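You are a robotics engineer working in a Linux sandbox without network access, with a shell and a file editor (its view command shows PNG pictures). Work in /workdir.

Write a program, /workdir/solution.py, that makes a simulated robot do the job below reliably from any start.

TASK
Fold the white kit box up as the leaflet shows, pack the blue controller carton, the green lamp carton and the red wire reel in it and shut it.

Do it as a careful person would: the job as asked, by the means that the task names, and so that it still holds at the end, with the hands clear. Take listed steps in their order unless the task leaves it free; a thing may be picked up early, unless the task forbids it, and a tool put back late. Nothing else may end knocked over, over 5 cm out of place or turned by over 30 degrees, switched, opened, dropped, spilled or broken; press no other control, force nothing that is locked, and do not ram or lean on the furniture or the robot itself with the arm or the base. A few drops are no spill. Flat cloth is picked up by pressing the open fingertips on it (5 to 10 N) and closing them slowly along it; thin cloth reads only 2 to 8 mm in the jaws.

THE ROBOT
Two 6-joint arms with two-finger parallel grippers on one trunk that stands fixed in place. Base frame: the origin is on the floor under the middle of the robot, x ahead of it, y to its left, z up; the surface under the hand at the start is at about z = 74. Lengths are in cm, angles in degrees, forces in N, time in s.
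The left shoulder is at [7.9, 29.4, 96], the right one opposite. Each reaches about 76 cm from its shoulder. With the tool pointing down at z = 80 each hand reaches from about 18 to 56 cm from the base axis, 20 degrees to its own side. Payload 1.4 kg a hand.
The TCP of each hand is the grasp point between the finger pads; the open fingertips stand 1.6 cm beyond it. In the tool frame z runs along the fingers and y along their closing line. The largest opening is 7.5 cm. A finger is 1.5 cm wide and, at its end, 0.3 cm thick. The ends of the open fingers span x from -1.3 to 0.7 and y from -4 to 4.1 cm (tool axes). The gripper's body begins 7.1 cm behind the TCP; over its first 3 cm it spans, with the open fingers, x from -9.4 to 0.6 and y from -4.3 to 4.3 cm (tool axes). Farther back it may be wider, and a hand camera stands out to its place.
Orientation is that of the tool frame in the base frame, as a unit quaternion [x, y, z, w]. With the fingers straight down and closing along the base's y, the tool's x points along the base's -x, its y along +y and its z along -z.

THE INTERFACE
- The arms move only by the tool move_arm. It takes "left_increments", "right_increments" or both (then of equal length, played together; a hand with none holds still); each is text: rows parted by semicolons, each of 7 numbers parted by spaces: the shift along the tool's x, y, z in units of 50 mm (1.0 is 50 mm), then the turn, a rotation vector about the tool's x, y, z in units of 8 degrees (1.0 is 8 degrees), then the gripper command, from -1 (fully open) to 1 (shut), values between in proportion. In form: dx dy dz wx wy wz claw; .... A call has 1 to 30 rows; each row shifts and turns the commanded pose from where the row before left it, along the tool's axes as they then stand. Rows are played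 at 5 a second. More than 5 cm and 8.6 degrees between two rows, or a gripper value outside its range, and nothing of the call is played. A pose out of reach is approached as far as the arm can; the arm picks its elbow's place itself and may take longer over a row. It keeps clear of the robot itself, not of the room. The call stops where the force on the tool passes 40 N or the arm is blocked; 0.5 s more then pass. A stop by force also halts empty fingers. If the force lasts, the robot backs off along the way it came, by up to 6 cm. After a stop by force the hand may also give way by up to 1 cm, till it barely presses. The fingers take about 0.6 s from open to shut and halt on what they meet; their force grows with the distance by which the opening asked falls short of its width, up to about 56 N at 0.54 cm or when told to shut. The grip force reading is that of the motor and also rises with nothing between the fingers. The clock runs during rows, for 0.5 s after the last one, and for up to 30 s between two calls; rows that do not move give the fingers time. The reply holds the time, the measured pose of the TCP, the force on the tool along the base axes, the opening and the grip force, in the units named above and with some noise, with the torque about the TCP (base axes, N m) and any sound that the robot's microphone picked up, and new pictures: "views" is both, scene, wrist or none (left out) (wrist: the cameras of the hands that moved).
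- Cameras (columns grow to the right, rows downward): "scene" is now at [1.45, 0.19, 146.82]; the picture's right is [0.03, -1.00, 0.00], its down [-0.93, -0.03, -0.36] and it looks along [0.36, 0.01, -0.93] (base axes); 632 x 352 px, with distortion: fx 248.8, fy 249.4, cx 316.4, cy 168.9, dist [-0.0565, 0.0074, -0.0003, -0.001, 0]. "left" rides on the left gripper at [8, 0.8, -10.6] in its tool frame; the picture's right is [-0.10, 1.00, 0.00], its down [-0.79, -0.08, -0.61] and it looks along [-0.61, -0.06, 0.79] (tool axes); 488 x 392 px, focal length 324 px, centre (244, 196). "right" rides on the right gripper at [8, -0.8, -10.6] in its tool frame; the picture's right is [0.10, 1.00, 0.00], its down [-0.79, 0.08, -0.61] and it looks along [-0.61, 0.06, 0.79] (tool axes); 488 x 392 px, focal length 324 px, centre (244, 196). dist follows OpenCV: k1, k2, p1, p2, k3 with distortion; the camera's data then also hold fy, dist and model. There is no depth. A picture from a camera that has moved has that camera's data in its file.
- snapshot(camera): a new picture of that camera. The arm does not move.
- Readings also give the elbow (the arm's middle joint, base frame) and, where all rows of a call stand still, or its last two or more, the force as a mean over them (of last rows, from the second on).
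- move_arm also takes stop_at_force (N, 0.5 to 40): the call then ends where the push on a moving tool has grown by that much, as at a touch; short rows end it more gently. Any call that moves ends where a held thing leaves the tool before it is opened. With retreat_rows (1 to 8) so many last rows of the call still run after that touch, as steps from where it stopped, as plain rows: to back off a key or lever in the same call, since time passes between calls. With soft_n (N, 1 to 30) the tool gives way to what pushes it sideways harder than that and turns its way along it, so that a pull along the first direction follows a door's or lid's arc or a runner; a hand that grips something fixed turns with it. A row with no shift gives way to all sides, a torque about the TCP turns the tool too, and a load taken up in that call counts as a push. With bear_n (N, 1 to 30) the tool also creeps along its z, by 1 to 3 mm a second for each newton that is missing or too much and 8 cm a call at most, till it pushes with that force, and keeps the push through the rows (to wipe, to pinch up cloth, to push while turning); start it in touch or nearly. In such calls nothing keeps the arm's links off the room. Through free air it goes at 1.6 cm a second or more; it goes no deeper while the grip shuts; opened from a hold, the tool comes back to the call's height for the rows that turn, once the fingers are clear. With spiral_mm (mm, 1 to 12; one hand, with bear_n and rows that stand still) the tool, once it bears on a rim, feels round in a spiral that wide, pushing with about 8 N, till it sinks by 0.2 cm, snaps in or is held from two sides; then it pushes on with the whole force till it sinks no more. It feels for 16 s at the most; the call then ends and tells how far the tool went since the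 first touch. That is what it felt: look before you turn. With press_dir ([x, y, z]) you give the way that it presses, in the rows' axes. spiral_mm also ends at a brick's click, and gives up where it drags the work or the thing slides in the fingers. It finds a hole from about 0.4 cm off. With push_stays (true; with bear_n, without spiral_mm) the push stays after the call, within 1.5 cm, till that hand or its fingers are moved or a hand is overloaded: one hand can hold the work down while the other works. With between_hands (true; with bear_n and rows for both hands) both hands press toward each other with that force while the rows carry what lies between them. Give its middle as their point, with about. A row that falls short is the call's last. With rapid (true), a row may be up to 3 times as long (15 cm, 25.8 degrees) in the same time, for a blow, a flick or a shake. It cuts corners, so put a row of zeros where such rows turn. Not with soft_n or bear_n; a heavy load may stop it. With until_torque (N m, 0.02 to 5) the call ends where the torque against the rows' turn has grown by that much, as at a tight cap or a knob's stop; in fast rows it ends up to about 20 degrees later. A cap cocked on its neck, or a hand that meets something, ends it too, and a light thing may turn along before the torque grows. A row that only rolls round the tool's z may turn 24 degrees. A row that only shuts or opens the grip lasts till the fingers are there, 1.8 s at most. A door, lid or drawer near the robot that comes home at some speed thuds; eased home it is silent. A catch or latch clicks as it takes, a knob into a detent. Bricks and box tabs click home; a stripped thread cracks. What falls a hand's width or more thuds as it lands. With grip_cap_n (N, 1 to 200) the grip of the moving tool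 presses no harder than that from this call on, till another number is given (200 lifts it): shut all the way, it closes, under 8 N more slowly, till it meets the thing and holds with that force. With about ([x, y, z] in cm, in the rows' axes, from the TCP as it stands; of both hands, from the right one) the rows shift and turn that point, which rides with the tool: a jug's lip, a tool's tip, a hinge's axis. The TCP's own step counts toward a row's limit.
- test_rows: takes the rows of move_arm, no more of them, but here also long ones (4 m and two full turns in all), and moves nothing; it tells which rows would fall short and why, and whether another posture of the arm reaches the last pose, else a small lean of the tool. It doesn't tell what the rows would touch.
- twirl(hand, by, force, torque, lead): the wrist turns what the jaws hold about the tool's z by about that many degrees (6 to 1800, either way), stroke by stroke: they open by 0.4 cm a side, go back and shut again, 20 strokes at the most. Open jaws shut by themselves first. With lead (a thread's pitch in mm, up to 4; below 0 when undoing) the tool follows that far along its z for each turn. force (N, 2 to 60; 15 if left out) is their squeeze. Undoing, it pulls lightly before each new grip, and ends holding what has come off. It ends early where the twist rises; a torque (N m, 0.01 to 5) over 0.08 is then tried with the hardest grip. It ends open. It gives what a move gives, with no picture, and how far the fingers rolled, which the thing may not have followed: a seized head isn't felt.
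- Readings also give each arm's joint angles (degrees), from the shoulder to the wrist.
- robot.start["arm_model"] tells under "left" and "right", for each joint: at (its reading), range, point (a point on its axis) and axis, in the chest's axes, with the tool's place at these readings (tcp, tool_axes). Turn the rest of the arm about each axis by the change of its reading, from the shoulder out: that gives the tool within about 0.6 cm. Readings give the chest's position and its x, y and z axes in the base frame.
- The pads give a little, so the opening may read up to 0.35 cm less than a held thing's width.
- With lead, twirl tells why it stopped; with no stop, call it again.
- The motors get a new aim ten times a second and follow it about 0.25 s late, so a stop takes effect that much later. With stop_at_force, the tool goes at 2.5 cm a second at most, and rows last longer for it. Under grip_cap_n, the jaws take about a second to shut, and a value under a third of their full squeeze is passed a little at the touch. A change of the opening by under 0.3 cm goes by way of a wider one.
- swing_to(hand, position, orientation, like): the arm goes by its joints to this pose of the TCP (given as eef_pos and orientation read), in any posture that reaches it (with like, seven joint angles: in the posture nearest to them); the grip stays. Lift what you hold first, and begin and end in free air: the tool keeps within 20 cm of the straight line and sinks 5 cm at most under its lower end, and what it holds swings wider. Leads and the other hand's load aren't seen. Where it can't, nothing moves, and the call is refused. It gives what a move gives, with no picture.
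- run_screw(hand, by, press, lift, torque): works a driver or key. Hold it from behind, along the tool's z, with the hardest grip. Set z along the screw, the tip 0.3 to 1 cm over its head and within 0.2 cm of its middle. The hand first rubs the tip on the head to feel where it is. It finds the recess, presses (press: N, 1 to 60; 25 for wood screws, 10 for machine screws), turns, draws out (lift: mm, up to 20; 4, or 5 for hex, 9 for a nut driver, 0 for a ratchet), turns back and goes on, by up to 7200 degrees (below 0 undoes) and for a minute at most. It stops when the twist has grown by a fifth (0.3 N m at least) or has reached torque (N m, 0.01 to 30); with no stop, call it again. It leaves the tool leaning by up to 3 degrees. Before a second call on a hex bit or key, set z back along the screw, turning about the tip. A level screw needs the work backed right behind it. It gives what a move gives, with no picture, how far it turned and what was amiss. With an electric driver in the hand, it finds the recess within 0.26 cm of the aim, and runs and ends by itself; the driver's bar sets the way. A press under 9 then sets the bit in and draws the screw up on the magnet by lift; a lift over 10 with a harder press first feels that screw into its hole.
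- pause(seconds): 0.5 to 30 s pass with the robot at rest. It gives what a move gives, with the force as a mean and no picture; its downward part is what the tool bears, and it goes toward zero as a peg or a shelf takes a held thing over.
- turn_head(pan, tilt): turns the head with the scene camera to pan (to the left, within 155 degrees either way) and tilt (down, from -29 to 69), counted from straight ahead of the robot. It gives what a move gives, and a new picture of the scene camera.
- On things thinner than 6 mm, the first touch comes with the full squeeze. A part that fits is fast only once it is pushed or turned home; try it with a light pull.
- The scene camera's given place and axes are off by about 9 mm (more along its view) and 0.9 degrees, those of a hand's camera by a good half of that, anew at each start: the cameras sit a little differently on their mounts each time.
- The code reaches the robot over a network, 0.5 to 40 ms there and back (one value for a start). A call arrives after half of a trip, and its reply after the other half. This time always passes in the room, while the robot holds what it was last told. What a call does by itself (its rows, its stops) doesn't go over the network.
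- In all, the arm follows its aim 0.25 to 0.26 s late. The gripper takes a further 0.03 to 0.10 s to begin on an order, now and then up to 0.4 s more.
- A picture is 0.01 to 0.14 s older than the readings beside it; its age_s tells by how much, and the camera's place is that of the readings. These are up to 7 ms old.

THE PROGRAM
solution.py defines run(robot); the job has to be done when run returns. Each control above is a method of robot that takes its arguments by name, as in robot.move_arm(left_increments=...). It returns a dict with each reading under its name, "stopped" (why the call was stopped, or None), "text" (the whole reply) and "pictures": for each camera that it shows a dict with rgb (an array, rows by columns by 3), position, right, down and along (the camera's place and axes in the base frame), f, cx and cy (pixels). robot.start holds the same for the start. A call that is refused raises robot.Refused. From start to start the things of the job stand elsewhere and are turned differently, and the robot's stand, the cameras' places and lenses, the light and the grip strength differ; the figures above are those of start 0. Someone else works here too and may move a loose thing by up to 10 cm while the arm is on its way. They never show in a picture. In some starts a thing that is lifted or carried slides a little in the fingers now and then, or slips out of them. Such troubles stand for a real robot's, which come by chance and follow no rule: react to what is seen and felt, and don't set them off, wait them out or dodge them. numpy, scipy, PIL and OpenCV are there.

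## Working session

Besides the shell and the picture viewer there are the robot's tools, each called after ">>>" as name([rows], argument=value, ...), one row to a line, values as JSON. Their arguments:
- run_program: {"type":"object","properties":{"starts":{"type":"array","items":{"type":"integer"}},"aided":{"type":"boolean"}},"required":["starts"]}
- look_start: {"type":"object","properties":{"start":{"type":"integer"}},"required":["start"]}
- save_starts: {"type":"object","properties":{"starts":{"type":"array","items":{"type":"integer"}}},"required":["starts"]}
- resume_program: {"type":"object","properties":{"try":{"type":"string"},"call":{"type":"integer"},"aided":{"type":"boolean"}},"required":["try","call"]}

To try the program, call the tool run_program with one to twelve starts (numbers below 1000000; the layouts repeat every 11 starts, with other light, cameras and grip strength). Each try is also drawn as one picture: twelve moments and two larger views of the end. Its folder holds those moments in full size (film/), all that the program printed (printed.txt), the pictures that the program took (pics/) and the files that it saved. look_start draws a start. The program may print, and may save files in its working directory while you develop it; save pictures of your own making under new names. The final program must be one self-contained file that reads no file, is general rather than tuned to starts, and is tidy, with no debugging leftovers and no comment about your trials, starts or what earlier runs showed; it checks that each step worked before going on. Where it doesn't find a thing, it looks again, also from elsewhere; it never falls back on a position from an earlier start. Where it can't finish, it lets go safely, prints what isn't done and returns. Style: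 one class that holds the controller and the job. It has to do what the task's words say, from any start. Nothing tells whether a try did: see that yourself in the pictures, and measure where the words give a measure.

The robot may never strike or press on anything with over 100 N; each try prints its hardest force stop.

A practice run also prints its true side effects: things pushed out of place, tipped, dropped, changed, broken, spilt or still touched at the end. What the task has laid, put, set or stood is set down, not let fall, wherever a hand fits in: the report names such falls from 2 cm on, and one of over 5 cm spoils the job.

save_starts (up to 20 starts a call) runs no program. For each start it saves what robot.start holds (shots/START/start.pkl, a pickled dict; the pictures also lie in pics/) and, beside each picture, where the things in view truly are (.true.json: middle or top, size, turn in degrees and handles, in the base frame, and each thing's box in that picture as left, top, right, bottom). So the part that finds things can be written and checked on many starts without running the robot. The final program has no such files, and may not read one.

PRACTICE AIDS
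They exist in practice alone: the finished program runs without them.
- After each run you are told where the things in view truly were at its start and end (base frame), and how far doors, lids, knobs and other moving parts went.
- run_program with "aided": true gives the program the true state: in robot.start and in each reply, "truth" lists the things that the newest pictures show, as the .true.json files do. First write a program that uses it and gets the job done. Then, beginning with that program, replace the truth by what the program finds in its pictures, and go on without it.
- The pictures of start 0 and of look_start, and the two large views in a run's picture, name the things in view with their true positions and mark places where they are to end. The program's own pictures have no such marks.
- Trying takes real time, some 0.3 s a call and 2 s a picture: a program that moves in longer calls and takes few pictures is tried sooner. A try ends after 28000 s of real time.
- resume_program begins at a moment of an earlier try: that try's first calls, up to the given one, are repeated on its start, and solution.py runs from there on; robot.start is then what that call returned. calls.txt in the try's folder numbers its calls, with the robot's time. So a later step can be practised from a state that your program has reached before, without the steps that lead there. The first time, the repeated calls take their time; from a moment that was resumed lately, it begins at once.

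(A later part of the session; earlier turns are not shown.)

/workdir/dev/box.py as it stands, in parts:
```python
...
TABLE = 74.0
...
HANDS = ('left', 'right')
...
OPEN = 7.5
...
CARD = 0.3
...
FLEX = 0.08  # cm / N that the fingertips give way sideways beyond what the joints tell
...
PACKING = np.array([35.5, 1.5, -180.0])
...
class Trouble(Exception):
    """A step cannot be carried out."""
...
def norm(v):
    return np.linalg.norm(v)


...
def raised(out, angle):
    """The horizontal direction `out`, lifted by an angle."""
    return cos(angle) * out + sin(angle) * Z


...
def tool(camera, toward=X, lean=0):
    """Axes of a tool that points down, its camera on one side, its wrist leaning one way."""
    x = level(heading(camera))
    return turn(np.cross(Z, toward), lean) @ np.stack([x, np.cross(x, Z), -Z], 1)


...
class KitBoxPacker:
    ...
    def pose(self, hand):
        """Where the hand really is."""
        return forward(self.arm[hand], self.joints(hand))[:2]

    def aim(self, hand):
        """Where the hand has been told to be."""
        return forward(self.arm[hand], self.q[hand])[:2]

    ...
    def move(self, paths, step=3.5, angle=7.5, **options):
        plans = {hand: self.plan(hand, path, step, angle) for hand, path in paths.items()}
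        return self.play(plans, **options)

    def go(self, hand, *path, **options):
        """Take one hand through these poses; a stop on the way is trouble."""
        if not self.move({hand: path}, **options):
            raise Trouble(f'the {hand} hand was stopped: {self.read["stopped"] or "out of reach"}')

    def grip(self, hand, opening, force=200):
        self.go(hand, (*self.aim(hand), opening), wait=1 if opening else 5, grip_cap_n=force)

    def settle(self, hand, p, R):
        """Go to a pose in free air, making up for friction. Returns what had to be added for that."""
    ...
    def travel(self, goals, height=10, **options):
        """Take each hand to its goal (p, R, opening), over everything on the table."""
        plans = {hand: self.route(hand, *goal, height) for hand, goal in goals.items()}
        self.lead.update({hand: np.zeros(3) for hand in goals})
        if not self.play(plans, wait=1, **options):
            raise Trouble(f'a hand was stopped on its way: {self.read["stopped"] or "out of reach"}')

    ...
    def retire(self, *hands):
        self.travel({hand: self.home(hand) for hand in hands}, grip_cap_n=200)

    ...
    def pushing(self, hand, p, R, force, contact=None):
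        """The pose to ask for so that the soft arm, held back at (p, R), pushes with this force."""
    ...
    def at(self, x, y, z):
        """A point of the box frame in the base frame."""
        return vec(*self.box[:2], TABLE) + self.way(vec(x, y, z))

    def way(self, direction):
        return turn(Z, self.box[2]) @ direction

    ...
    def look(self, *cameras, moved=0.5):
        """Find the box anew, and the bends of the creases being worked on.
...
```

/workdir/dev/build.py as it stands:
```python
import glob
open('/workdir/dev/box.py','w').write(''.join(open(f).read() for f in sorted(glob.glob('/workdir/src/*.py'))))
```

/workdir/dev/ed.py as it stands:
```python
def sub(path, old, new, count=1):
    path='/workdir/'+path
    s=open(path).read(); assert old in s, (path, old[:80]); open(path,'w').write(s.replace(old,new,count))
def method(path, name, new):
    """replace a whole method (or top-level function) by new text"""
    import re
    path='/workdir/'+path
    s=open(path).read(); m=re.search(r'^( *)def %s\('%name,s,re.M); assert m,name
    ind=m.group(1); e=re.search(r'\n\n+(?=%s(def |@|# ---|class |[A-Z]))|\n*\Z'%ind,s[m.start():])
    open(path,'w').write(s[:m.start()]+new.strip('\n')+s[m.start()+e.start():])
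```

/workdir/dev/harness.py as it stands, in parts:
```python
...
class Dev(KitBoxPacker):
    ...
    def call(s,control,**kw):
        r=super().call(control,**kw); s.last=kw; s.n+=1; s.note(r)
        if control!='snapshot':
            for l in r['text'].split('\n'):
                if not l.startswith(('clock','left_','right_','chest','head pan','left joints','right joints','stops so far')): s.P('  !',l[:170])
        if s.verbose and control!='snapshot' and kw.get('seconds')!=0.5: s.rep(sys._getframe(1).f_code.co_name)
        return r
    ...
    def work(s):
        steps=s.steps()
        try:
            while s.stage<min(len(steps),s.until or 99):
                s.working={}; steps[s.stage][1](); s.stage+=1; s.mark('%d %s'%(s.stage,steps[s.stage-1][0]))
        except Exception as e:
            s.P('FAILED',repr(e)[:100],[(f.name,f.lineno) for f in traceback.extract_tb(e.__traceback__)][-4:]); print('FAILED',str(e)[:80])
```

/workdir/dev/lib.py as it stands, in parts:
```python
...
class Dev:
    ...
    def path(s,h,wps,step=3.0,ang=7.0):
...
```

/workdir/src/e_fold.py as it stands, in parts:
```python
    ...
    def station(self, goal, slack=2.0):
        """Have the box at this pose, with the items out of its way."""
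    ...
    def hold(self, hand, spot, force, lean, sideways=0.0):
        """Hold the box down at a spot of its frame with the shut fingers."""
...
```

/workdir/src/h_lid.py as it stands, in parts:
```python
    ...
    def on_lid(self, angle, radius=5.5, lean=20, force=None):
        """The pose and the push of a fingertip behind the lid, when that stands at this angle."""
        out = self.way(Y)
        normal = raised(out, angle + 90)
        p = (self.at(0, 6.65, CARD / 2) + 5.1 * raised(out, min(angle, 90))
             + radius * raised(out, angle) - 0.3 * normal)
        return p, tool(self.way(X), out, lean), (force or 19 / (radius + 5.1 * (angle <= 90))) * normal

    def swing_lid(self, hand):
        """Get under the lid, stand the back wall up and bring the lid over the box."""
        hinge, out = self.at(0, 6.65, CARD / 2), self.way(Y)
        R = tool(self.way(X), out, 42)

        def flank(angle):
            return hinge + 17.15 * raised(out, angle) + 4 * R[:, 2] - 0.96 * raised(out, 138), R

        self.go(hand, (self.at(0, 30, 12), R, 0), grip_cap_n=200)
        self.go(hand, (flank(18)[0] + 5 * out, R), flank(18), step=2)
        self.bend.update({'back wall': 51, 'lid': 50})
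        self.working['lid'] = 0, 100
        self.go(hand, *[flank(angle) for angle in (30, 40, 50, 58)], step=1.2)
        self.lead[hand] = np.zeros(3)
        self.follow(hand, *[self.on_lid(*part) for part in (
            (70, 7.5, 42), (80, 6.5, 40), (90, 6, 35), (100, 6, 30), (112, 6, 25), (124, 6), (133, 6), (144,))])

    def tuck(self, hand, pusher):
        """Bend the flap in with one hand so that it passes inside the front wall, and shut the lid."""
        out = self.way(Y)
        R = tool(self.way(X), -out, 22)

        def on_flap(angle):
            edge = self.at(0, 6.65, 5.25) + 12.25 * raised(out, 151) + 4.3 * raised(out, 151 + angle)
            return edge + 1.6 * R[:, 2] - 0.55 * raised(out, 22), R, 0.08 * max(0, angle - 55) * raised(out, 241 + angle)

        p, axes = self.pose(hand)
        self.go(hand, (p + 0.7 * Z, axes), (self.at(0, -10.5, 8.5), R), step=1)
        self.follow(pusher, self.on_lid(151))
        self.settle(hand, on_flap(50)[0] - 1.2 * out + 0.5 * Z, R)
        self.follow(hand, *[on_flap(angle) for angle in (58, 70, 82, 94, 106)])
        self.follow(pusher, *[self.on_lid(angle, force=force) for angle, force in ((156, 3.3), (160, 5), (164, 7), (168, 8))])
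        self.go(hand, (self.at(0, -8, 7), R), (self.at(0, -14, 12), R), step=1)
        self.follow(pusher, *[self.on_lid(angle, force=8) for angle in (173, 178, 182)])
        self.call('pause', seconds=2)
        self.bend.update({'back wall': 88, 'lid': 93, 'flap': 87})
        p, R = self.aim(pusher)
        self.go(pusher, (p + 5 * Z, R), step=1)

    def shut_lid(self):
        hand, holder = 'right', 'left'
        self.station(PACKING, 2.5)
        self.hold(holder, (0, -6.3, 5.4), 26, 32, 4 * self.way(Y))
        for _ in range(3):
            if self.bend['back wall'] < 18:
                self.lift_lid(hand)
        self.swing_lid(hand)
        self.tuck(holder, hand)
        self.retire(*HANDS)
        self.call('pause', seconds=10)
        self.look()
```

```bash
cd /workdir && cat dev/ed.py && python3 - <<'EOF'
import sys; sys.path.insert(0,'dev')
from ed import *
method('src/e_fold.py','follow','''    def steer(self, goals, slack, axes=X + Y + Z):
        """Bring each hand to its goal (p, R, force), making up for the arm's give along these axes."""
        goals = {hand: (p + FLEX * force * axes, R, force) for hand, (p, R, force) in goals.items()}
        for _ in range(4):
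            paths = {hand: [self.pushing(hand, p + self.lead[hand], R, force)]
                     for hand, (p, R, force) in goals.items()}
            if not self.move(paths, step=0.7, angle=4):
                raise Trouble(f'a push was stopped: {self.read["stopped"] or "out of reach"}')
            misses = {hand: (p - self.pose(hand)[0]) * axes for hand, (p, _, _) in goals.items()}
            for hand, miss in misses.items():
                self.lead[hand] = self.lead[hand] + 0.8 * miss * min(1, 2 / norm(miss))
                if norm(self.lead[hand]) > 6:
                    raise Trouble(f'the {hand} hand is held back')
            if max(map(norm, misses.values())) < slack:
                return

    def follow(self, hand, *steps):
        """Push along a path of (p, R, force)."""
        for step in steps:
            self.steer({hand: step}, 0.7, X + Y)
''')
method('src/h_lid.py','on_lid','''    def on_lid(self, angle, radius=8.0, lean=35, moment=19):
        """The pose and the push of a fingertip behind the lid, when that stands at this angle."""
        out = self.way(Y)
        normal = raised(out, angle + 90)
        p = (self.at(0, 6.65, CARD / 2) + 5.1 * raised(out, min(angle, 90))
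             + radius * raised(out, angle) - 0.3 * normal)
        return p, tool(self.way(X), out, lean), moment / (radius + 5.1 * (angle <= 90)) * normal

    def on_flap(self, angle, bend):
        """The pose and the push of a fingertip that keeps the flap bent, clear of the front wall."""
        out = self.way(Y)
        corner = self.at(0, 6.65, 5.25) + 12.25 * raised(out, angle)
        radius, normal = min(3.2, corner[2] - TABLE - 6.4), raised(out, angle + bend + 90)
        p = corner + radius * raised(out, angle + bend) - 0.35 * normal
        return p, tool(self.way(X), -out, 35), 0.3 * max(0, bend - 58) / radius * normal
''')
sub('src/h_lid.py','''            (70, 7.5, 42), (80, 6.5, 40), (90, 6, 35), (100, 6, 30), (112, 6, 25), (124, 6), (133, 6), (144,))])''',
'''            (70, 7.5, 42), (80, 6.5, 40), (90, 6), (100, 6), (112, 6.5), (124, 7), (136, 7.5))])''')
method('src/h_lid.py','tuck','''    def tuck(self, hand, pusher):
        """Bend the flap in with one hand so that it passes inside the front wall, and shut the lid."""
        p, R, _ = self.on_flap(148, 45)
        held, axes = self.pose(hand)
        self.go(hand, (held + 0.7 * Z, axes), (self.at(0, -10.5, 8), R), (p - 2 * self.way(Y), R), step=1)
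        self.steer({pusher: self.on_lid(148)}, 0.3)
        for angle, bend in ((148, 50), (148, 65), (148, 80), (148, 95), (149, 106), (153, 109), (157, 109),
                            (160, 108), (164, 105)):
            self.steer({hand: self.on_flap(angle, bend), pusher: self.on_lid(angle)}, 0.3)
        p = self.pose(hand)[0]
        self.go(hand, (p - 2 * self.way(Y) + 0.5 * Z, R), (self.at(0, -14, 11), R), step=1)
        for angle in (170, 176, 182):
            self.steer({pusher: self.on_lid(angle, moment=40)}, 0.5)
        self.call('pause', seconds=2)
        self.bend.update({'back wall': 88, 'lid': 93, 'flap': 87})
        p, R = self.aim(pusher)
        self.go(pusher, (p + 5 * Z, R), step=1)
''')
sub('src/h_lid.py',"if self.bend['back wall'] < 18:","if self.bend['back wall'] < 12:")
EOF
python3 dev/build.py; cat > solution.py <<'EOF'
import sys; sys.path.insert(0,'/workdir/dev')
from harness import *
def run(robot):
    s=Dev(robot); s.verbose=True; s.strict=True; s.watch=['back wall','lid','flap']
    s.work()
EOF
```

```text
def sub(path, old, new, count=1):
    path='/workdir/'+path
    s=open(path).read(); assert old in s, (path, old[:80]); open(path,'w').write(s.replace(old,new,count))
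def method(path, name, new):
    """replace a whole method (or top-level function) by new text"""
    import re
    path='/workdir/'+path
    s=open(path).read(); m=re.search(r'^( *)def %s\('%name,s,re.M); assert m,name
    ind=m.group(1); e=re.search(r'\n\n+(?=%s(def |@|# ---|class |[A-Z]))|\n*\Z'%ind,s[m.start():])
    open(path,'w').write(s[:m.start()]+new.strip('\n')+s[m.start()+e.start():])
```

>>> resume_program(try="060_start2", call=824, aided=true)

```text
start 2: the program ran to its end; ended at 1484 s after 65 calls; force stops 0; side effects: none; picture: runs/061_start2/film.png
truly, at the start (base frame, cm): white kit box middle [37.2, 7.1, 74.1], turned -94.0 degrees; blue controller carton middle [22.4, 28.5, 74.9], turned -149.0 degrees; white kit box inside top [37.4, 7.1, 74.3], turned -94.0 degrees; green lamp carton middle [21.4, -28.6, 74.9], turned -104.0 degrees; red wire reel middle [54.5, -27.0, 74.9], turned -81.0 degrees; white kit box front wall middle [28.0, 7.7, 74.1], turned to -0.0 degrees (shut 90.0, open 0.0); white kit box wall top middle [25.1, 7.8, 74.1], turned to -0.0 degrees (shut 90.0, open 0.0); white kit box left front ear middle [28.7, 18.8, 74.1], turned to -0.0 degrees (shut 90.0, open 0.0); white kit box inner wall middle [22.3, 8.0, 74.1], turned to -0.0 degrees (shut 90.0, open 0.0); white kit box right front ear middle [27.3, -3.5, 74.1], turned to -0.0 degrees (shut 90.0, open 0.0); white kit box right side middle [36.5, -4.1, 74.1], turned to -0.0 degrees (shut 90.0, open 0.0); white kit box left side middle [37.9, 18.3, 74.1], turned to -0.0 degrees (shut 90.0, open 0.0); white kit box back wall middle [46.4, 6.5, 74.1], turned to -0.0 degrees (shut 90.0, open 0.0); white kit box right back ear middle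 [45.7, -4.7, 74.1], turned to 0.0 degrees (shut 90.0, open 0.0); white kit box left back ear middle [47.1, 17.7, 74.1], turned to 0.0 degrees (shut 90.0, open 0.0); white kit box lid middle [55.1, 6.0, 74.1], turned to -0.0 degrees (shut 90.0, open 0.0)
truly, at the end (base frame, cm): white kit box middle [34.9, 2.0, 74.1], turned 176.0 degrees; blue controller carton middle [38.7, 1.3, 75.2], turned 86.0 degrees; white kit box inside top [34.9, 1.9, 74.3], turned 176.0 degrees; green lamp carton middle [32.1, 4.3, 75.2], turned 176.0 degrees; red wire reel middle [31.3, -0.5, 75.2], turned -73.0 degrees; white kit box wall top middle [35.4, 8.4, 79.3], turned to 78.6 degrees (shut 90.0, open 0.0); white kit box front wall middle [35.4, 8.7, 76.7], turned to 89.6 degrees (shut 90.0, open 0.0); white kit box inner wall middle [35.4, 8.0, 76.9], turned to 100.4 degrees (shut 90.0, open 0.0); white kit box lid flap middle [35.3, 7.5, 76.6], turned to 85.0 degrees (shut 90.0, open 0.0); white kit box back wall middle [34.4, -4.7, 76.7], turned to 87.7 degrees (shut 90.0, open 0.0); white kit box right back ear middle [28.7, -3.9, 76.7], turned to 89.5 degrees (shut 90.0, open 0.0); white kit box left back ear middle [40.3, -4.7, 76.7], turned to 89.5 degrees (shut 90.0, open 0.0); white kit box right side middle [26.3, 2.7, 76.7], turned to 89.8 degrees (shut 90.0, open 0.0); white kit box lid middle [34.9, 1.3, 79.0], turned to 94.8 degrees (shut 90.0, open 0.0); white kit box right lid wing middle [26.7, 2.1, 77.1], turned to 89.6 degrees (shut 90.0, open 0.0); white kit box left side middle [43.6, 1.4, 76.7], turned to 90.0 degrees (shut 90.0, open 0.0)
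truly, parts that move: white kit box front wall turns from 90 (shut) to 0 (open) degrees: -0 at the start, -0 to 90.6 on the way, 89.6 at the end; white kit box wall top turns from 90 (shut) to 0 (open) degrees: -0 at the start, -0 to 78.7 on the way, 78.6 at the end; white kit box left front ear turns from 90 (shut) to 0 (open) degrees: -0 at the start, -0 to -0 on the way, -0 at the end; white kit box inner wall turns from 90 (shut) to 0 (open) degrees: -0 at the start, -0 to 100.6 on the way, 100.4 at the end; white kit box right front ear turns from 90 (shut) to 0 (open) degrees: -0 at the start, -0 to -0 on the way, -0 at the end; white kit box right side turns from 90 (shut) to 0 (open) degrees: -0 at the start, -0 to 89.8 on the way, 89.8 at the end; white kit box left side turns from 90 (shut) to 0 (open) degrees: -0 at the start, -0 to 90.3 on the way, 90 at the end; white kit box back wall turns from 90 (shut) to 0 (open) degrees: -0 at the start, -0.3 to 90.5 on the way, 87.7 at the end
```

```bash
cd /workdir && cut -c1-190 runs/061_start2/log.txt | tail -52
```

```text
836 lift_lid/settle r[ 8.2 18.2  5.4] F[0 0 1] w3.5 FL=59 B35.0,1.7,179 t0
837 lift_lid/settle r[ 8.3 18.2  5.2] F[0 0 1] w3.5 FL=59 B35.0,1.7,179 t0
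838 shut_lid/lift_lid r[ 8.2 18.1  1.7] F[0 0 1] w3.5 FL=59 B35.0,1.7,179 t0
839 lift_lid/grip r[ 8.2 18.1  1.7] F[1 2 1] w0.3 FL=59 B35.0,1.7,179 t0
840 shut_lid/lift_lid r[ 8.1 11.8 11. ] F[ 1  4 -3] w0.3 BW=46 FL=59 B35.0,1.1,180 t7
841 shut_lid/lift_lid l[ 0.2 -6.1  5.1] F[-1 -7 19] w0.0 r[ 8.2 11.9 11. ] F[ 2  4 -2] w0.3 BW=46 FL=59 B35.0,1.0,179 t7
842 shut_lid/lift_lid r[ 8.2 15.5  7.1] F[ 0 -1  1] w0.3 BW=29 LID=8 FL=59 B35.0,0.9,179 t0
843 lift_lid/grip r[ 8.2 15.6  7.1] F[2 0 0] w3.0 BW=15 FL=59 B35.0,0.9,179 t0
844 shut_lid/lift_lid BW=15 FL=59 B35.0,0.9,179 t0
847 look r 0.55 box [ 35.6   0.6 177.7] err [ 0.6 -0.3 -1.3] FW=89 WT=80 IW=100 BW=19(15) FL=60 RS=89 RF=90 RB=88 RW=92 LS=95(90) LF=90 LB=85 LW=97(90)
848 shut_lid/swing_lid r[-0.1 30.3 11.9] F[ 3 -1  0] w0.0 BW=15 FL=59 B35.0,0.9,179 t0
849 shut_lid/swing_lid r[ 0.3 21.3  1.7] F[-1  7  0] w0.0 BW=19 FL=59 B35.0,1.0,179 t0
850 shut_lid/swing_lid r[ 0.  13.7 11.1] F[ 2  1 -2] w0.0 BW=53 LID=10 FL=59 B35.0,1.0,179 t0
851 follow/steer r[ 0.3 10.8 12. ] F[ 0  2 -2] w0.0 BW=66 LID=9 FL=59 B35.0,1.0,179 t0
852 follow/steer r[ 0.1  8.9 12. ] F[2 2 0] w0.0 BW=75 LID=9 FL=59 B35.0,1.0,179 t0
853 follow/steer r[-0.5  6.6 11.7] F[3 1 0] w0.0 BW=86 LID=9 FL=59 B35.0,1.0,179 t0
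854 follow/steer r[ 0.1  5.7 11.7] F[1 2 0] w0.0 BW=90 LID=8 FL=59 B35.0,1.0,179 t0
855 follow/steer r[ 0.1  4.6 11.6] F[3 4 0] w0.0 BW=90 LID=16 FL=59 B35.0,1.0,179 t0
856 follow/steer r[ 0.1  3.1 11.2] F[3 4 1] w0.0 BW=90 LID=30 FL=59 B35.0,1.0,179 t1
857 follow/steer r[ 0.1  1.4 10.6] F[3 5 1] w0.0 BW=90 LID=44 FL=59 B35.0,1.0,179 t0
858 shut_lid/tuck l[ 0.1 -8.9 10.5] F[ 0  0 -2] w0.0 BW=90 LID=42 FL=59 B35.2,1.5,179 t0
859 tuck/steer r[-0.1 -0.2  9.7] F[2 4 1] w0.0 BW=90 LID=52 FL=59 B35.2,1.9,179 t0
860 tuck/steer l[ 0.5 -7.7 10.1] F[ 4 -5 -1] w0.0 r[-0.1 -0.2  9.7] F[-1  4  5] w0.0 BW=90 LID=52 FL=68 B35.2,1.9,179 t0
861 tuck/steer l[ 0.4 -7.6 10.6] F[ 5 -7 -3] w0.0 r[-0.1 -0.1  9.8] F[-3  5  9] w0.0 BW=90 LID=50 FL=65 B35.2,1.9,179 t0
862 tuck/steer l[ 0.4 -7.6 10.8] F[ 6 -9 -3] w0.0 r[-0.1 -0.1  9.8] F[-2  6 10] w0.0 BW=90 LID=50 FL=64 B35.2,1.9,178 t0
863 tuck/steer l[ 0.4 -7.5 10.8] F[  8 -11  -4] w0.0 r[-0.1 -0.   9.8] F[-3  8 12] w0.0 BW=90 LID=50 FL=64 B35.2,1.9,178 t0
864 tuck/steer l[ 0.4 -7.   9.9] F[  7 -11  -6] w0.0 r[-0.  -0.1  9.7] F[-3  9 14] w0.0 BW=90 LID=50 FL=78 B35.3,1.9,178 t0
865 tuck/steer l[ 0.3 -6.9  9.9] F[  8 -13  -7] w0.0 r[-0.1 -0.1  9.8] F[-5 11 16] w0.0 BW=90 LID=49 FL=80 B35.3,2.0,178 t0
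866 tuck/steer l[ 0.1 -6.9 10.1] F[ 10 -12  -7] w0.0 r[-0.1 -0.2  9.8] F[-4 12 18] w0.0 BW=90 LID=49 FL=80 B35.4,2.0,177 t0
867 tuck/steer l[ 0.1 -6.9 10.1] F[  9 -13  -8] w0.0 r[-0.1 -0.1  9.8] F[-3 12 19] w0.0 BW=90 LID=49 FL=81 B35.4,2.1,177 t0
868 tuck/steer l[ 0.1 -6.2  9.3] F[  9 -11  -9] w0.0 r[-0.1 -0.2  9.7] F[-5 13 20] w0.0 BW=90 LID=49 FL=94 B35.4,2.1,177 t0
869 tuck/steer l[-0.8 -3.8  9.6] F[ 2 -8 -4] w0.0 r[-0.4 -0.6  9.6] F[-3  7 13] w0.0 BW=89 LID=52 FL=143 B35.7,2.7,174 t0
870 tuck/steer l[-1.  -3.6  9.5] F[-3 -2 -4] w0.0 r[-0.3 -0.3  9.4] F[-2  3  8] w0.0 BW=83 LID=61 FL=144 B35.7,2.7,174 t0
871 tuck/steer l[-0.5 -4.2  9.6] F[-3 -2 -2] w0.0 r[ 0.2 -0.1  9.1] F[-3 -1  4] w0.0 BW=83 LID=63 FL=133 B35.1,2.4,175 t0
872 tuck/steer l[-0.1 -4.6  9.3] F[-2  0  0] w0.0 r[0.4 0.2 9.2] F[ 0 -1  1] w0.0 BW=83 LID=63 FL=119 B34.9,2.1,175 t0
873 tuck/steer l[-0.1 -4.4  9.1] F[ 0 -2  2] w0.0 r[0.4 0.3 9.3] F[2 3 1] w0.0 BW=83 LID=62 FL=120 B34.9,2.1,175 t0
874 tuck/steer l[-0.1 -4.5  8.7] F[ 0 -1  2] w0.0 r[0.3 0.1 9.3] F[4 4 2] w0.0 BW=84 LID=61 FL=122 B34.9,2.1,176 t0
875 tuck/steer l[-0.1 -4.6  8.5] F[-1 -2  2] w0.0 r[ 0.  -0.   9.4] F[3 3 2] w0.0 BW=85 LID=61 FL=122 B34.9,2.0,176 t0
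876 tuck/steer l[-0.  -4.7  7.7] F[ 1 -1  2] w0.0 r[ 0.1 -0.3  9. ] F[3 3 2] w0.0 BW=85 LID=64 FL=125 B34.9,2.0,176 t0
877 tuck/steer l[ 0.  -4.8  6.9] F[ 0 -1  2] w0.0 r[-0.1 -0.7  8.5] F[3 3 1] w0.0 BW=86 LID=68 FL=127 B34.9,2.0,176 t0
878 tuck/steer l[ 0.  -4.9  6.5] F[ 1 -2  2] w0.0 r[ 0.  -0.9  8.2] F[3 3 1] w0.0 BW=86 LID=70 FL=127 B34.9,2.0,176 t0
879 tuck/steer l[ 0.  -4.9  6.2] F[-1 -1 -1] w0.0 r[ 0.  -1.1  7.7] F[2 3 5] w0.0 BW=87 LID=74 FL=132 B34.9,2.0,176 t0
880 shut_lid/tuck l[ -0.1 -13.9  10.4] F[ 0  1 -1] w0.0 BW=87 LID=75 FL=95 B34.9,2.0,176 t0
881 tuck/steer r[-0.  -1.2  6.2] F[ 0 -1  4] w0.0 BW=87 LID=86 FL=92 B34.9,2.0,176 t0
882 tuck/steer r[-0.1 -1.2  5.7] F[0 0 3] w0.0 BW=87 LID=90 FL=89 B34.9,2.0,176 t0
883 tuck/steer r[-0.  -1.3  4.9] F[1 2 7] w0.0 BW=89 LID=94 FL=85 B34.9,2.0,176 t0
884 shut_lid/tuck l[ -0.1 -13.9  10.5] F[ 0  1 -1] w0.0 r[-0.  -1.3  4.9] F[1 2 7] w0.0 BW=89 LID=94 FL=86 B34.9,2.0,176 t0
885 shut_lid/tuck r[-0.  -0.9  9. ] F[ 0  1 -1] w0.0 BW=88 LID=95 FL=85 B34.9,2.0,176 t0
886 retire/travel BW=88 LID=95 FL=85 B34.9,2.0,176 t0
887 <lambda>/shut_lid BW=88 LID=95 FL=85 B34.9,2.0,176 t0
888 look  0.80 box [ 35.6   1.8 175.5] err [ 0.7 -0.2 -0.5] FW=88 WT=80 IW=100 BW=87 LID=95 FL=87 RS=90 RF=90 RB=88 RW=92 LS=95(90) LF=90 LB=85(90) LW=97(90)
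889 MARK 13 shut the lid clock 1484.5 real 99
```

View /workdir/runs/061_start2/film.png

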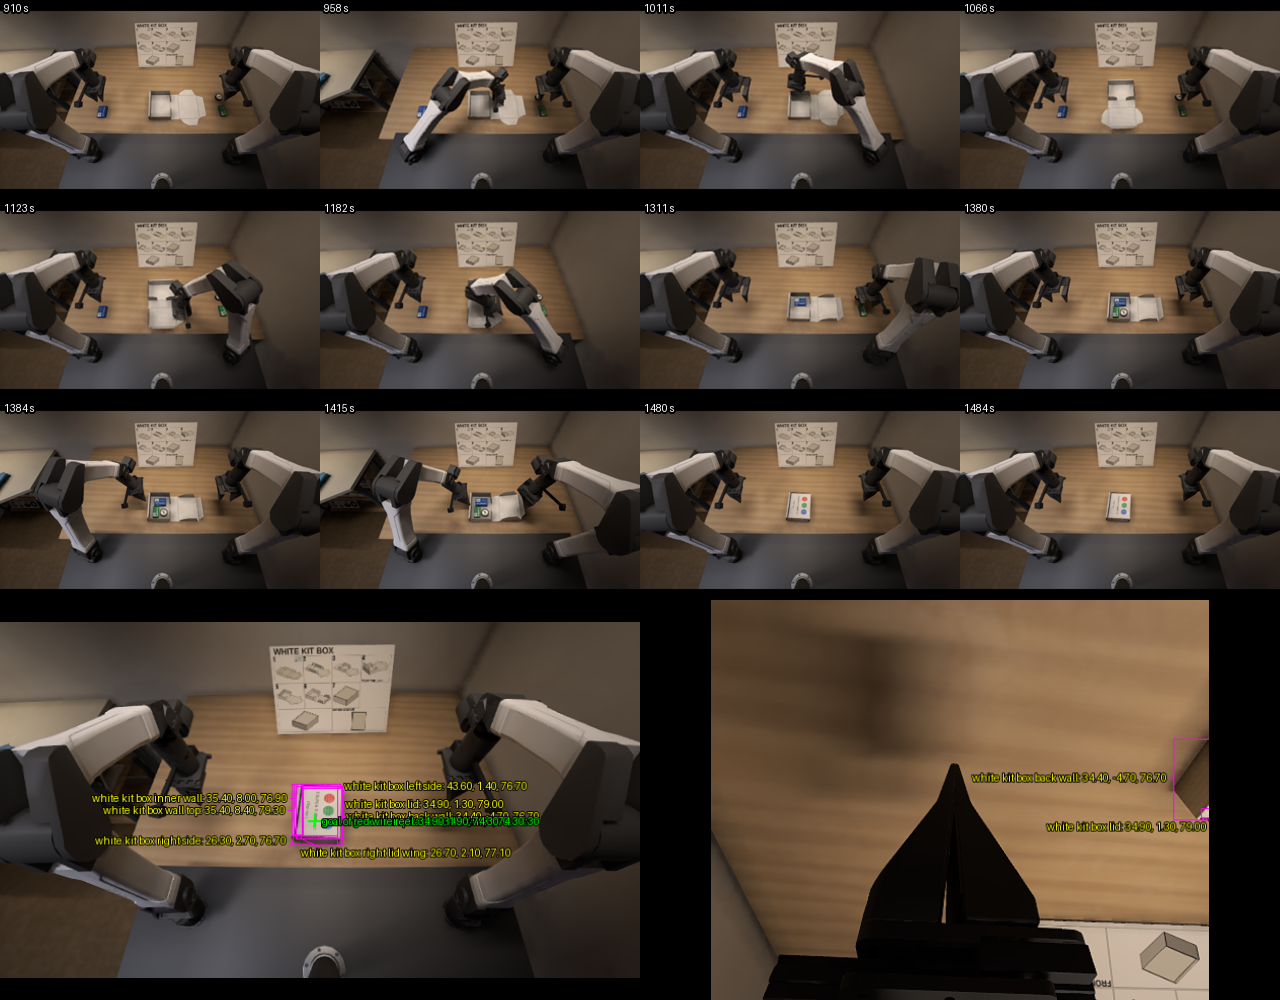

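```bash
cd /workdir
python3 - <<'EOF'
import sys; sys.path.insert(0,'dev')
from ed import *
sub('src/h_lid.py','''            (70, 7.5, 42), (80, 6.5, 40), (90, 6), (100, 6), (112, 6.5), (124, 7), (136, 7.5))])''',
'''            (70, 7.5, 42), (80, 7.5, 40), (90, 7.5), (100, 8), (112, 8.5), (124, 8.5), (134, 8))])
        self.steer({hand: self.on_lid(143)}, 0.5)''')
sub('src/h_lid.py',"radius=8.0, lean=35","radius=7.0, lean=35")
sub('src/h_lid.py',"min(3.2, corner[2] - TABLE - 6.4)","min(3.0, corner[2] - TABLE - 6.4)")
method('src/h_lid.py','tuck','''    def tuck(self, hand, pusher):
        """Bend the flap in with one hand so that it passes inside the front wall, and shut the lid."""
        p, R, _ = self.on_flap(148, 15)
        held, axes = self.pose(hand)
        self.go(hand, (held + 0.7 * Z, axes), (self.at(0, -11, 8), R), (self.at(0, -11, 13), R), step=1)
        self.steer({pusher: self.on_lid(148)}, 0.5)
        self.lead[hand] = self.settle(hand, p, R)
        for angle, bend in ((148, 50), (148, 65), (148, 80), (148, 95), (149, 108), (152, 115), (156, 115),
                            (160, 114), (164, 110)):
            self.steer({hand: self.on_flap(angle, bend), pusher: self.on_lid(angle)}, 0.5)
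        p = self.pose(hand)[0]
        self.go(hand, (p - 2 * self.way(Y) + 0.5 * Z, R), (self.at(0, -14, 11), R), step=1)
        for angle in (170, 176, 182):
            self.steer({pusher: self.on_lid(angle, moment=40)}, 0.5)
        self.call('pause', seconds=2)
        self.bend.update({'back wall': 88, 'lid': 93, 'flap': 87})
        p, R = self.aim(pusher)
        self.go(pusher, (p + 5 * Z, R), step=1)
''')
EOF
python3 dev/build.py
```

```text
(no output)
```

>>> resume_program(try="060_start2", call=824, aided=true)

```text
start 2: the program ran to its end; ended at 1461 s after 58 calls; force stops 0; side effects: kit box lid is still touched; picture: runs/062_start2/film.png
truly, at the start (base frame, cm): white kit box middle [37.2, 7.1, 74.1], turned -94.0 degrees; blue controller carton middle [22.4, 28.5, 74.9], turned -149.0 degrees; white kit box inside top [37.4, 7.1, 74.3], turned -94.0 degrees; green lamp carton middle [21.4, -28.6, 74.9], turned -104.0 degrees; red wire reel middle [54.5, -27.0, 74.9], turned -81.0 degrees; white kit box front wall middle [28.0, 7.7, 74.1], turned to -0.0 degrees (shut 90.0, open 0.0); white kit box wall top middle [25.1, 7.8, 74.1], turned to -0.0 degrees (shut 90.0, open 0.0); white kit box left front ear middle [28.7, 18.8, 74.1], turned to -0.0 degrees (shut 90.0, open 0.0); white kit box inner wall middle [22.3, 8.0, 74.1], turned to -0.0 degrees (shut 90.0, open 0.0); white kit box right front ear middle [27.3, -3.5, 74.1], turned to -0.0 degrees (shut 90.0, open 0.0); white kit box right side middle [36.5, -4.1, 74.1], turned to -0.0 degrees (shut 90.0, open 0.0); white kit box left side middle [37.9, 18.3, 74.1], turned to -0.0 degrees (shut 90.0, open 0.0); white kit box back wall middle [46.4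, 6.5, 74.1], turned to -0.0 degrees (shut 90.0, open 0.0); white kit box right back ear middle [45.7, -4.7, 74.1], turned to 0.0 degrees (shut 90.0, open 0.0); white kit box left back ear middle [47.1, 17.7, 74.1], turned to 0.0 degrees (shut 90.0, open 0.0); white kit box lid middle [55.1, 6.0, 74.1], turned to -0.0 degrees (shut 90.0, open 0.0)
truly, at the end (base frame, cm): white kit box middle [35.3, 1.3, 74.1], turned 179.0 degrees; blue controller carton middle [39.1, 0.7, 75.2], turned 90.0 degrees; white kit box inside top [35.3, 1.1, 74.3], turned 179.0 degrees; green lamp carton middle [32.3, 3.5, 75.2], turned 179.0 degrees; red wire reel middle [31.7, -1.4, 75.2], turned -70.0 degrees; white kit box lid middle [35.2, 0.1, 81.2], turned to 75.4 degrees (shut 90.0, open 0.0); white kit box lid flap middle [35.4, 6.5, 81.2], turned to 90.8 degrees (shut 90.0, open 0.0); white kit box wall top middle [35.4, 7.6, 79.2], turned to 91.1 degrees (shut 90.0, open 0.0); white kit box right lid wing middle [27.1, 1.1, 79.5], turned to 89.6 degrees (shut 90.0, open 0.0); white kit box left lid wing middle [43.5, 0.8, 79.5], turned to 89.8 degrees (shut 90.0, open 0.0); white kit box inner wall middle [35.4, 7.3, 76.7], turned to 88.6 degrees (shut 90.0, open 0.0); white kit box back wall middle [35.1, -5.6, 76.7], turned to 85.6 degrees (shut 90.0, open 0.0); white kit box front wall middle [35.4, 8.0, 76.7], turned to 89.4 degrees (shut 90.0, open 0.0); white kit box right back ear middle [29.3, -5.0, 76.7], turned to 89.3 degrees (shut 90.0, open 0.0); white kit box left back ear middle [41.0, -5.2, 76.7], turned to 89.3 degrees (shut 90.0, open 0.0); white kit box right side middle [26.6, 1.4, 76.7], turned to 89.2 degrees (shut 90.0, open 0.0)
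truly, parts that move: white kit box front wall turns from 90 (shut) to 0 (open) degrees: -0 at the start, -0 to 90.6 on the way, 89.4 at the end; white kit box wall top turns from 90 (shut) to 0 (open) degrees: -0 at the start, -0 to 91.1 on the way, 91.1 at the end; white kit box left front ear turns from 90 (shut) to 0 (open) degrees: -0 at the start, -0 to -0 on the way, -0 at the end; white kit box inner wall turns from 90 (shut) to 0 (open) degrees: -0 at the start, -0 to 100.6 on the way, 88.6 at the end; white kit box right front ear turns from 90 (shut) to 0 (open) degrees: -0 at the start, -0 to -0 on the way, -0 at the end; white kit box right side turns from 90 (shut) to 0 (open) degrees: -0 at the start, -0 to 89.2 on the way, 89.2 at the end; white kit box left side turns from 90 (shut) to 0 (open) degrees: -0 at the start, -0 to 90.3 on the way, 90 at the end; white kit box back wall turns from 90 (shut) to 0 (open) degrees: -0 at the start, -0 to 90.6 on the way, 85.6 at the end
FAILED the right hand is held back
```

```bash
cd /workdir && cut -c1-170 runs/062_start2/log.txt | tail -36
```

```text
850 shut_lid/swing_lid r[-0.  13.6 11.1] F[ 0  1 -1] w0.0 BW=53 LID=9 FL=59 B35.0,0.9,179 t0
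851 follow/steer r[ 0.3 10.8 12.1] F[ 0  2 -1] w0.0 BW=67 LID=9 FL=59 B35.0,0.9,179 t0
852 follow/steer r[-0.2  8.9 12.8] F[ 2  1 -2] w0.0 BW=75 LID=9 FL=59 B35.0,0.9,179 t0
853 follow/steer r[-0.3  6.7 13.3] F[2 3 1] w0.0 BW=85 LID=8 FL=59 B35.0,0.9,179 t0
854 follow/steer r[ 0.2  5.6 13.5] F[1 1 1] w0.0 BW=90 LID=8 FL=59 B35.0,0.9,179 t0
855 follow/steer r[ 0.2  4.  13.3] F[2 5 1] w0.0 BW=90 LID=18 FL=59 B35.0,0.9,179 t0
856 follow/steer r[ 0.2  2.1 12.5] F[3 4 0] w0.0 BW=90 LID=31 FL=59 B35.0,0.9,179 t0
857 follow/steer r[ 0.1  1.  11.3] F[3 2 2] w0.0 BW=90 LID=42 FL=59 B35.0,0.9,179 t0
858 swing_lid/steer r[-0.4  0.9 10. ] F[0 0 2] w0.0 BW=90 LID=50 FL=59 B35.0,0.9,179 t0
859 swing_lid/steer r[-0.3  1.   9.6] F[0 0 2] w0.0 BW=90 LID=53 FL=59 B35.0,0.9,179 t0
860 shut_lid/tuck l[ -0.2 -11.   12.5] F[ 0  0 -1] w0.0 BW=90 LID=53 FL=59 B35.0,0.9,179 t0
861 tuck/steer r[-0.   0.9  9.1] F[0 1 3] w0.0 BW=90 LID=56 FL=59 B35.0,0.9,179 t0
862 tuck/settle l[ 0.3 -6.4 12.9] F[2 0 0] w0.0 BW=90 LID=56 FL=59 B35.0,0.9,179 t0
863 tuck/settle l[ 0.  -6.3 12.9] F[3 0 1] w0.0 BW=90 LID=56 FL=59 B35.0,0.9,179 t0
864 tuck/steer l[ 0.1 -6.5 11.2] F[1 0 0] w0.0 r[0.  0.8 9. ] F[0 1 3] w0.0 BW=90 LID=57 FL=59 B35.0,0.9,179 t0
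865 tuck/steer l[ 0.1 -6.5 10.3] F[0 0 1] w0.0 r[0.  0.8 8.8] F[-1  0  2] w0.0 BW=90 LID=58 FL=62 B35.0,0.9,179 t0
866 tuck/steer l[ 0.1 -5.8  9.5] F[-1 -1  2] w0.0 r[0.  0.8 8.9] F[ 1  0 -1] w0.0 BW=89 LID=61 FL=74 B35.0,0.8,179 t0
867 tuck/steer l[ 0.1 -5.3  9.1] F[ 1 -2  2] w0.0 r[-0.   0.8  8.8] F[0 3 1] w0.0 BW=88 LID=62 FL=87 B35.0,0.8,179 t0
868 tuck/steer l[ 0.1 -4.4  8.5] F[ 2 -4  2] w0.0 r[-0.   1.   8.8] F[0 2 1] w0.0 BW=84 LID=66 FL=102 B35.0,0.7,179 t0
869 tuck/steer l[-0.  -4.1  8.2] F[ 3 -4  2] w0.0 r[0.  0.7 8.7] F[2 5 1] w0.0 BW=84 LID=68 FL=108 B35.0,0.7,179 t0
870 tuck/steer l[-0.4 -4.1  7.5] F[ 0 -2  2] w0.0 r[0.2 0.4 8.2] F[2 2 1] w0.0 BW=86 LID=74 FL=92 B34.9,-0.3,177 t0
871 tuck/steer l[-0.3 -4.1  7.3] F[-3 -3  2] w0.0 r[0.2 0.3 8.2] F[4 3 3] w0.0 BW=86 LID=75 FL=91 B34.9,-0.4,177 t0
872 tuck/steer l[-0.1 -4.3  6.8] F[-1 -4  4] w0.0 r[0.2 0.1 8.1] F[1 6 8] w0.0 BW=86 LID=74 FL=92 B34.9,-0.4,177 t0
873 tuck/steer l[-0.  -4.5  6.7] F[ 0 -3  5] w0.0 r[ 0.2 -0.2  8. ] F[ 0 12 18] w0.0 BW=90 LID=69 FL=97 B34.9,-0.4,177 t0
874 tuck/steer l[-0.  -4.5  6.6] F[ 0 -3  4] w0.0 r[ 0.3 -0.3  7.9] F[-1 15 24] w0.0 BW=91 LID=69 FL=97 B34.9,-0.3,177 t0
875 tuck/steer l[ 0.1 -4.8  6.3] F[-1 -3  5] w0.0 r[ 0.3 -0.4  7.9] F[ 0 15 27] w0.0 BW=91 LID=70 FL=97 B34.9,-0.2,177 t0
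876 tuck/steer l[ 0.  -4.8  6.3] F[ 3 -4  3] w0.0 r[ 0.2 -0.4  7.7] F[ 2 15 28] w0.0 BW=91 LID=70 FL=97 B34.9,-0.2,177 t0
877 shut_lid/tuck l[ -0.2 -13.8  10.4] F[ 0  0 -1] w0.0 BW=90 LID=70 FL=97 B35.1,0.7,179 t0
878 tuck/steer r[-0.  -1.6  7.3] F[ 2  9 29] w0.0 BW=90 LID=70 FL=97 B35.3,1.3,179 t0
879 tuck/steer r[ 0.1 -1.4  7.1] F[ 2  6 29] w0.0 BW=90 LID=70 FL=97 B35.3,1.3,179 t0
880 tuck/steer r[ 0.1 -0.9  7. ] F[ 3  4 29] w0.0 BW=86 LID=75 FL=91 B35.3,1.3,179 t0
881 tuck/steer r[ 0.1 -0.8  6.9] F[ 3  4 31] w0.0 BW=86 LID=75 FL=91 B35.3,1.3,179 t0
882 tuck/steer r[ 0.2 -0.9  6.8] F[ 3  5 37] w0.0 BW=86 LID=75 FL=91 B35.3,1.3,179 t0
882 TROUBLE the right hand is held back ['shut_lid', 'tuck', 'steer']
882 <lambda> r[ 0.2 -0.9  6.8] F[ 3  5 37] w0.0 BW=86 LID=75 FL=91 B35.3,1.3,179 t0
882 FAILED RuntimeError(Trouble('the right hand is held back')) [('<lambda>', 1663), ('persist', 61), ('persist', 561), ('logged', 59)]
```

```bash
cd /workdir
python3 - <<'EOF'
import sys; sys.path.insert(0,'dev')
from ed import *
method('src/e_fold.py','steer','''    def steer(self, goals, slack, axes=X + Y + Z, limit=35):
        """Bring each hand to its goal (p, R, force), making up for the arm's give along these axes."""
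        goals = {hand: (p + FLEX * force * axes, R, force) for hand, (p, R, force) in goals.items()}
        for _ in range(4):
            paths = {hand: [self.pushing(hand, p + self.lead[hand], R, force)]
                     for hand, (p, R, force) in goals.items()}
            if not self.move(paths, step=0.7, angle=4):
                raise Trouble(f'a push was stopped: {self.read["stopped"] or "out of reach"}')
            misses = {hand: (p - self.pose(hand)[0]) * axes for hand, (p, _, _) in goals.items()}
            for hand, miss in misses.items():
                self.lead[hand] = self.lead[hand] + 0.8 * miss * min(1, 2 / norm(miss))
                if norm(self.lead[hand]) > 6 or (norm(miss) > slack and norm(self.force(hand)) > limit):
                    raise Trouble(f'the {hand} hand is held back')
            if max(map(norm, misses.values())) < slack:
                return
''')
open('src/h_lid.py','w').write('''
    # ---------------------------------------------------------------- the lid

    def lift_lid(self, hand):
        """Lift the lid by a wing, which breaks the back wall's crease, and let it sink back."""
        hinge, out = self.at(0, 6.65, CARD / 2), self.way(Y)

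        def wing(angle):
            return hinge + self.way(8.2 * X) + 11.5 * raised(out, angle) + 1.7 * raised(out, angle + 90), tool(out)

        p, R = wing(self.bend['back wall'])
        self.travel({hand: (p + 4.5 * Z, R, 3.5)}, height=9)
        self.go(hand, (p + self.settle(hand, p + 3.3 * Z, R), R), stop_at_force=12)
        self.working['back wall'] = 0, 97
        self.grip(hand, 0, 12)
        self.go(hand, *[wing(angle) for angle in np.linspace(self.bend['back wall'], 58, 8)], step=1.2)
        self.call('pause', seconds=1.5)
        self.bend['back wall'] = 20
        self.go(hand, *[wing(angle) for angle in np.linspace(58, 24, 4)], step=1.2)
        self.grip(hand, 3)
        self.go(hand, (wing(24)[0] + 4.5 * Z, R), (self.at(6, 24, 16), tool(out + self.way(X), out, 20)))
        self.look(hand)

    def on_lid(self, angle, push=0.0):
        """The pose and the force of the open hand, one fingertip on the lid that stands at this angle.

        From 144 degrees on, the other fingertip backs the back wall against a push on the flap.
        """
        out = self.way(Y)
        normal, lean = raised(out, angle + 90), min(44, 188 - angle)
        tip = (self.at(0, 6.65, CARD / 2) + 5.1 * raised(out, min(angle, 90))
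               + np.interp(angle, [110, 144, 182], [7.5, 6.7, 7.3]) * raised(out, angle) - 0.2 * normal)
        force = (19 / 7 if angle > 90 else 19 / 12) * normal
        force -= max(0, push + force @ out) * out
        return tip + OPEN / 2 * raised(out, -lean), tool(self.way(X), out, lean), force

    def on_flap(self, angle, bend):
        """The pose and the force of a fingertip that keeps the flap bent, clear of the front wall."""
        out = self.way(Y)
        corner = self.at(0, 6.65, 5.25) + 12.25 * raised(out, angle)
        radius, normal = min(3.0, corner[2] - TABLE - 6.4), raised(out, angle + bend + 90)
        p = corner + radius * raised(out, angle + bend) - 0.35 * normal
        return p, tool(self.way(X), -out, 35), 0.28 * max(0, bend - 58) / radius * normal

    def swing_lid(self, hand):
        """Get under the lid, stand the back wall up and bring the lid over the box."""
        hinge, out = self.at(0, 6.65, CARD / 2), self.way(Y)
        R = tool(self.way(X), out, 42)

        def flank(angle, width=0):
            p = hinge + 17.15 * raised(out, angle) + 4 * R[:, 2] - (0.96 + width / 2) * raised(out, 138)
            return p, R, width

        self.go(hand, (self.at(0, 30, 12), R, 0), grip_cap_n=200)
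        p = flank(18)[0]
        self.go(hand, (p + 5 * out, R), (p, R), step=2)
        self.bend.update({'back wall': 51, 'lid': 50})
        self.working['lid'] = 0, 100
        self.go(hand, *[flank(angle) for angle in (30, 40, 50, 58)],
                *[flank(58, width) for width in np.linspace(1, OPEN, 7)], step=1.2)
        self.lead[hand] = np.zeros(3)
        self.follow(hand, *[self.on_lid(angle) for angle in (70, 80, 90, 100, 112, 124, 134)])
        self.steer({hand: self.on_lid(143)}, 0.5, limit=15)

    def tuck(self, hand, pusher):
        """Bend the flap in with one hand so that it passes inside the front wall, and shut the lid."""
        out = self.way(Y)
        p, R, _ = self.on_flap(148, 15)
        held, axes = self.pose(hand)
        self.go(hand, (held + 0.7 * Z, axes), (self.at(0, -11, 8), R), (self.at(0, -11, 13), R), step=1)
        self.lead[hand] = self.settle(hand, p, R)
        for angle, bend in ((148, 50), (148, 65), (148, 80), (148, 95), (149, 108), (152, 115), (156, 115),
                            (160, 114), (164, 110)):
            goal = self.on_flap(angle, bend)
            self.steer({hand: goal, pusher: self.on_lid(angle, goal[2] @ out)}, 0.5, limit=15)
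        p = self.pose(hand)[0]
        self.move({hand: [(p - 2 * out + 0.5 * Z, R), (self.at(0, -14, 11), R)],
                   pusher: [self.pushing(pusher, *self.on_lid(167))]}, step=1)
        for angle in (172, 178, 184):
            self.steer({pusher: self.on_lid(angle)}, 0.6, limit=15)
        self.call('pause', seconds=2)
        self.bend.update({'back wall': 88, 'lid': 93, 'flap': 87})
        p, R = self.aim(pusher)
        self.go(pusher, (p + 0.5 * out + 5 * Z, R), step=1)

    def shut_lid(self):
        hand, holder = 'right', 'left'
        self.station(PACKING, 2.5)
        self.hold(holder, (0, -6.3, 5.4), 26, 32, 4 * self.way(Y))
        for _ in range(3):
            if self.bend['back wall'] < 12:
                self.lift_lid(hand)
        self.swing_lid(hand)
        self.tuck(holder, hand)
        self.retire(*HANDS)
        self.call('pause', seconds=10)
        self.look()
''')
EOF
python3 dev/build.py
```

```text
(no output)
```

>>> resume_program(try="060_start2", call=824, aided=true)

```text
start 2: the program ran to its end; ended at 1481 s after 61 calls; force stops 0; side effects: none; picture: runs/063_start2/film.png
truly, at the start (base frame, cm): white kit box middle [37.2, 7.1, 74.1], turned -94.0 degrees; blue controller carton middle [22.4, 28.5, 74.9], turned -149.0 degrees; white kit box inside top [37.4, 7.1, 74.3], turned -94.0 degrees; green lamp carton middle [21.4, -28.6, 74.9], turned -104.0 degrees; red wire reel middle [54.5, -27.0, 74.9], turned -81.0 degrees; white kit box front wall middle [28.0, 7.7, 74.1], turned to -0.0 degrees (shut 90.0, open 0.0); white kit box wall top middle [25.1, 7.8, 74.1], turned to -0.0 degrees (shut 90.0, open 0.0); white kit box left front ear middle [28.7, 18.8, 74.1],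 turned to -0.0 degrees (shut 90.0, open 0.0); white kit box inner wall middle [22.3, 8.0, 74.1], turned to -0.0 degrees (shut 90.0, open 0.0); white kit box right front ear middle [27.3, -3.5, 74.1], turned to -0.0 degrees (shut 90.0, open 0.0); white kit box right side middle [36.5, -4.1, 74.1], turned to -0.0 degrees (shut 90.0, open 0.0); white kit box left side middle [37.9, 18.3, 74.1], turned to -0.0 degrees (shut 90.0, open 0.0); white kit box back wall middle [46.4, 6.5, 74.1], turned to -0.0 degrees (shut 90.0, open 0.0); white kit box right back ear middle [45.7, -4.7, 74.1], turned to 0.0 degrees (shut 90.0, open 0.0); white kit box left back ear middle [47.1, 17.7, 74.1], turned to 0.0 degrees (shut 90.0, open 0.0); white kit box lid middle [55.1, 6.0, 74.1], turned to -0.0 degrees (shut 90.0, open 0.0)
truly, at the end (base frame, cm): white kit box middle [35.4, 2.0, 74.1], turned 180.0 degrees; blue controller carton middle [39.2, 1.6, 75.2], turned 90.0 degrees; white kit box inside top [35.4, 1.9, 74.3], turned 180.0 degrees; green lamp carton middle [32.4, 4.2, 75.2], turned -180.0 degrees; red wire reel middle [31.9, -0.7, 75.2], turned -69.0 degrees; white kit box wall top middle [35.4, 8.4, 79.3], turned to 78.6 degrees (shut 90.0, open 0.0); white kit box front wall middle [35.4, 8.7, 76.7], turned to 89.6 degrees (shut 90.0, open 0.0); white kit box inner wall middle [35.4, 8.0, 76.9], turned to 100.4 degrees (shut 90.0, open 0.0); white kit box lid flap middle [35.4, 7.6, 76.8], turned to 85.6 degrees (shut 90.0, open 0.0); white kit box back wall middle [35.4, -4.7, 76.7], turned to 87.6 degrees (shut 90.0, open 0.0); white kit box right back ear middle [29.6, -4.3, 76.7], turned to 89.5 degrees (shut 90.0, open 0.0); white kit box left back ear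 middle [41.2, -4.3, 76.7], turned to 89.5 degrees (shut 90.0, open 0.0); white kit box lid middle [35.4, 1.3, 79.1], turned to 94.2 degrees (shut 90.0, open 0.0); white kit box right side middle [26.7, 2.1, 76.7], turned to 89.7 degrees (shut 90.0, open 0.0); white kit box right lid wing middle [27.2, 1.6, 77.2], turned to 89.6 degrees (shut 90.0, open 0.0); white kit box left side middle [44.0, 2.0, 76.7], turned to 90.0 degrees (shut 90.0, open 0.0)
truly, parts that move: white kit box front wall turns from 90 (shut) to 0 (open) degrees: -0 at the start, -0 to 90.6 on the way, 89.6 at the end; white kit box wall top turns from 90 (shut) to 0 (open) degrees: -0 at the start, -0 to 78.7 on the way, 78.6 at the end; white kit box left front ear turns from 90 (shut) to 0 (open) degrees: -0 at the start, -0 to -0 on the way, -0 at the end; white kit box inner wall turns from 90 (shut) to 0 (open) degrees: -0 at the start, -0 to 100.6 on the way, 100.4 at the end; white kit box right front ear turns from 90 (shut) to 0 (open) degrees: -0 at the start, -0 to -0 on the way, -0 at the end; white kit box right side turns from 90 (shut) to 0 (open) degrees: -0 at the start, -0 to 89.7 on the way, 89.7 at the end; white kit box left side turns from 90 (shut) to 0 (open) degrees: -0 at the start, -0 to 90.3 on the way, 90 at the end; white kit box back wall turns from 90 (shut) to 0 (open) degrees: -0 at the start, -0 to 90.5 on the way, 87.6 at the end
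```

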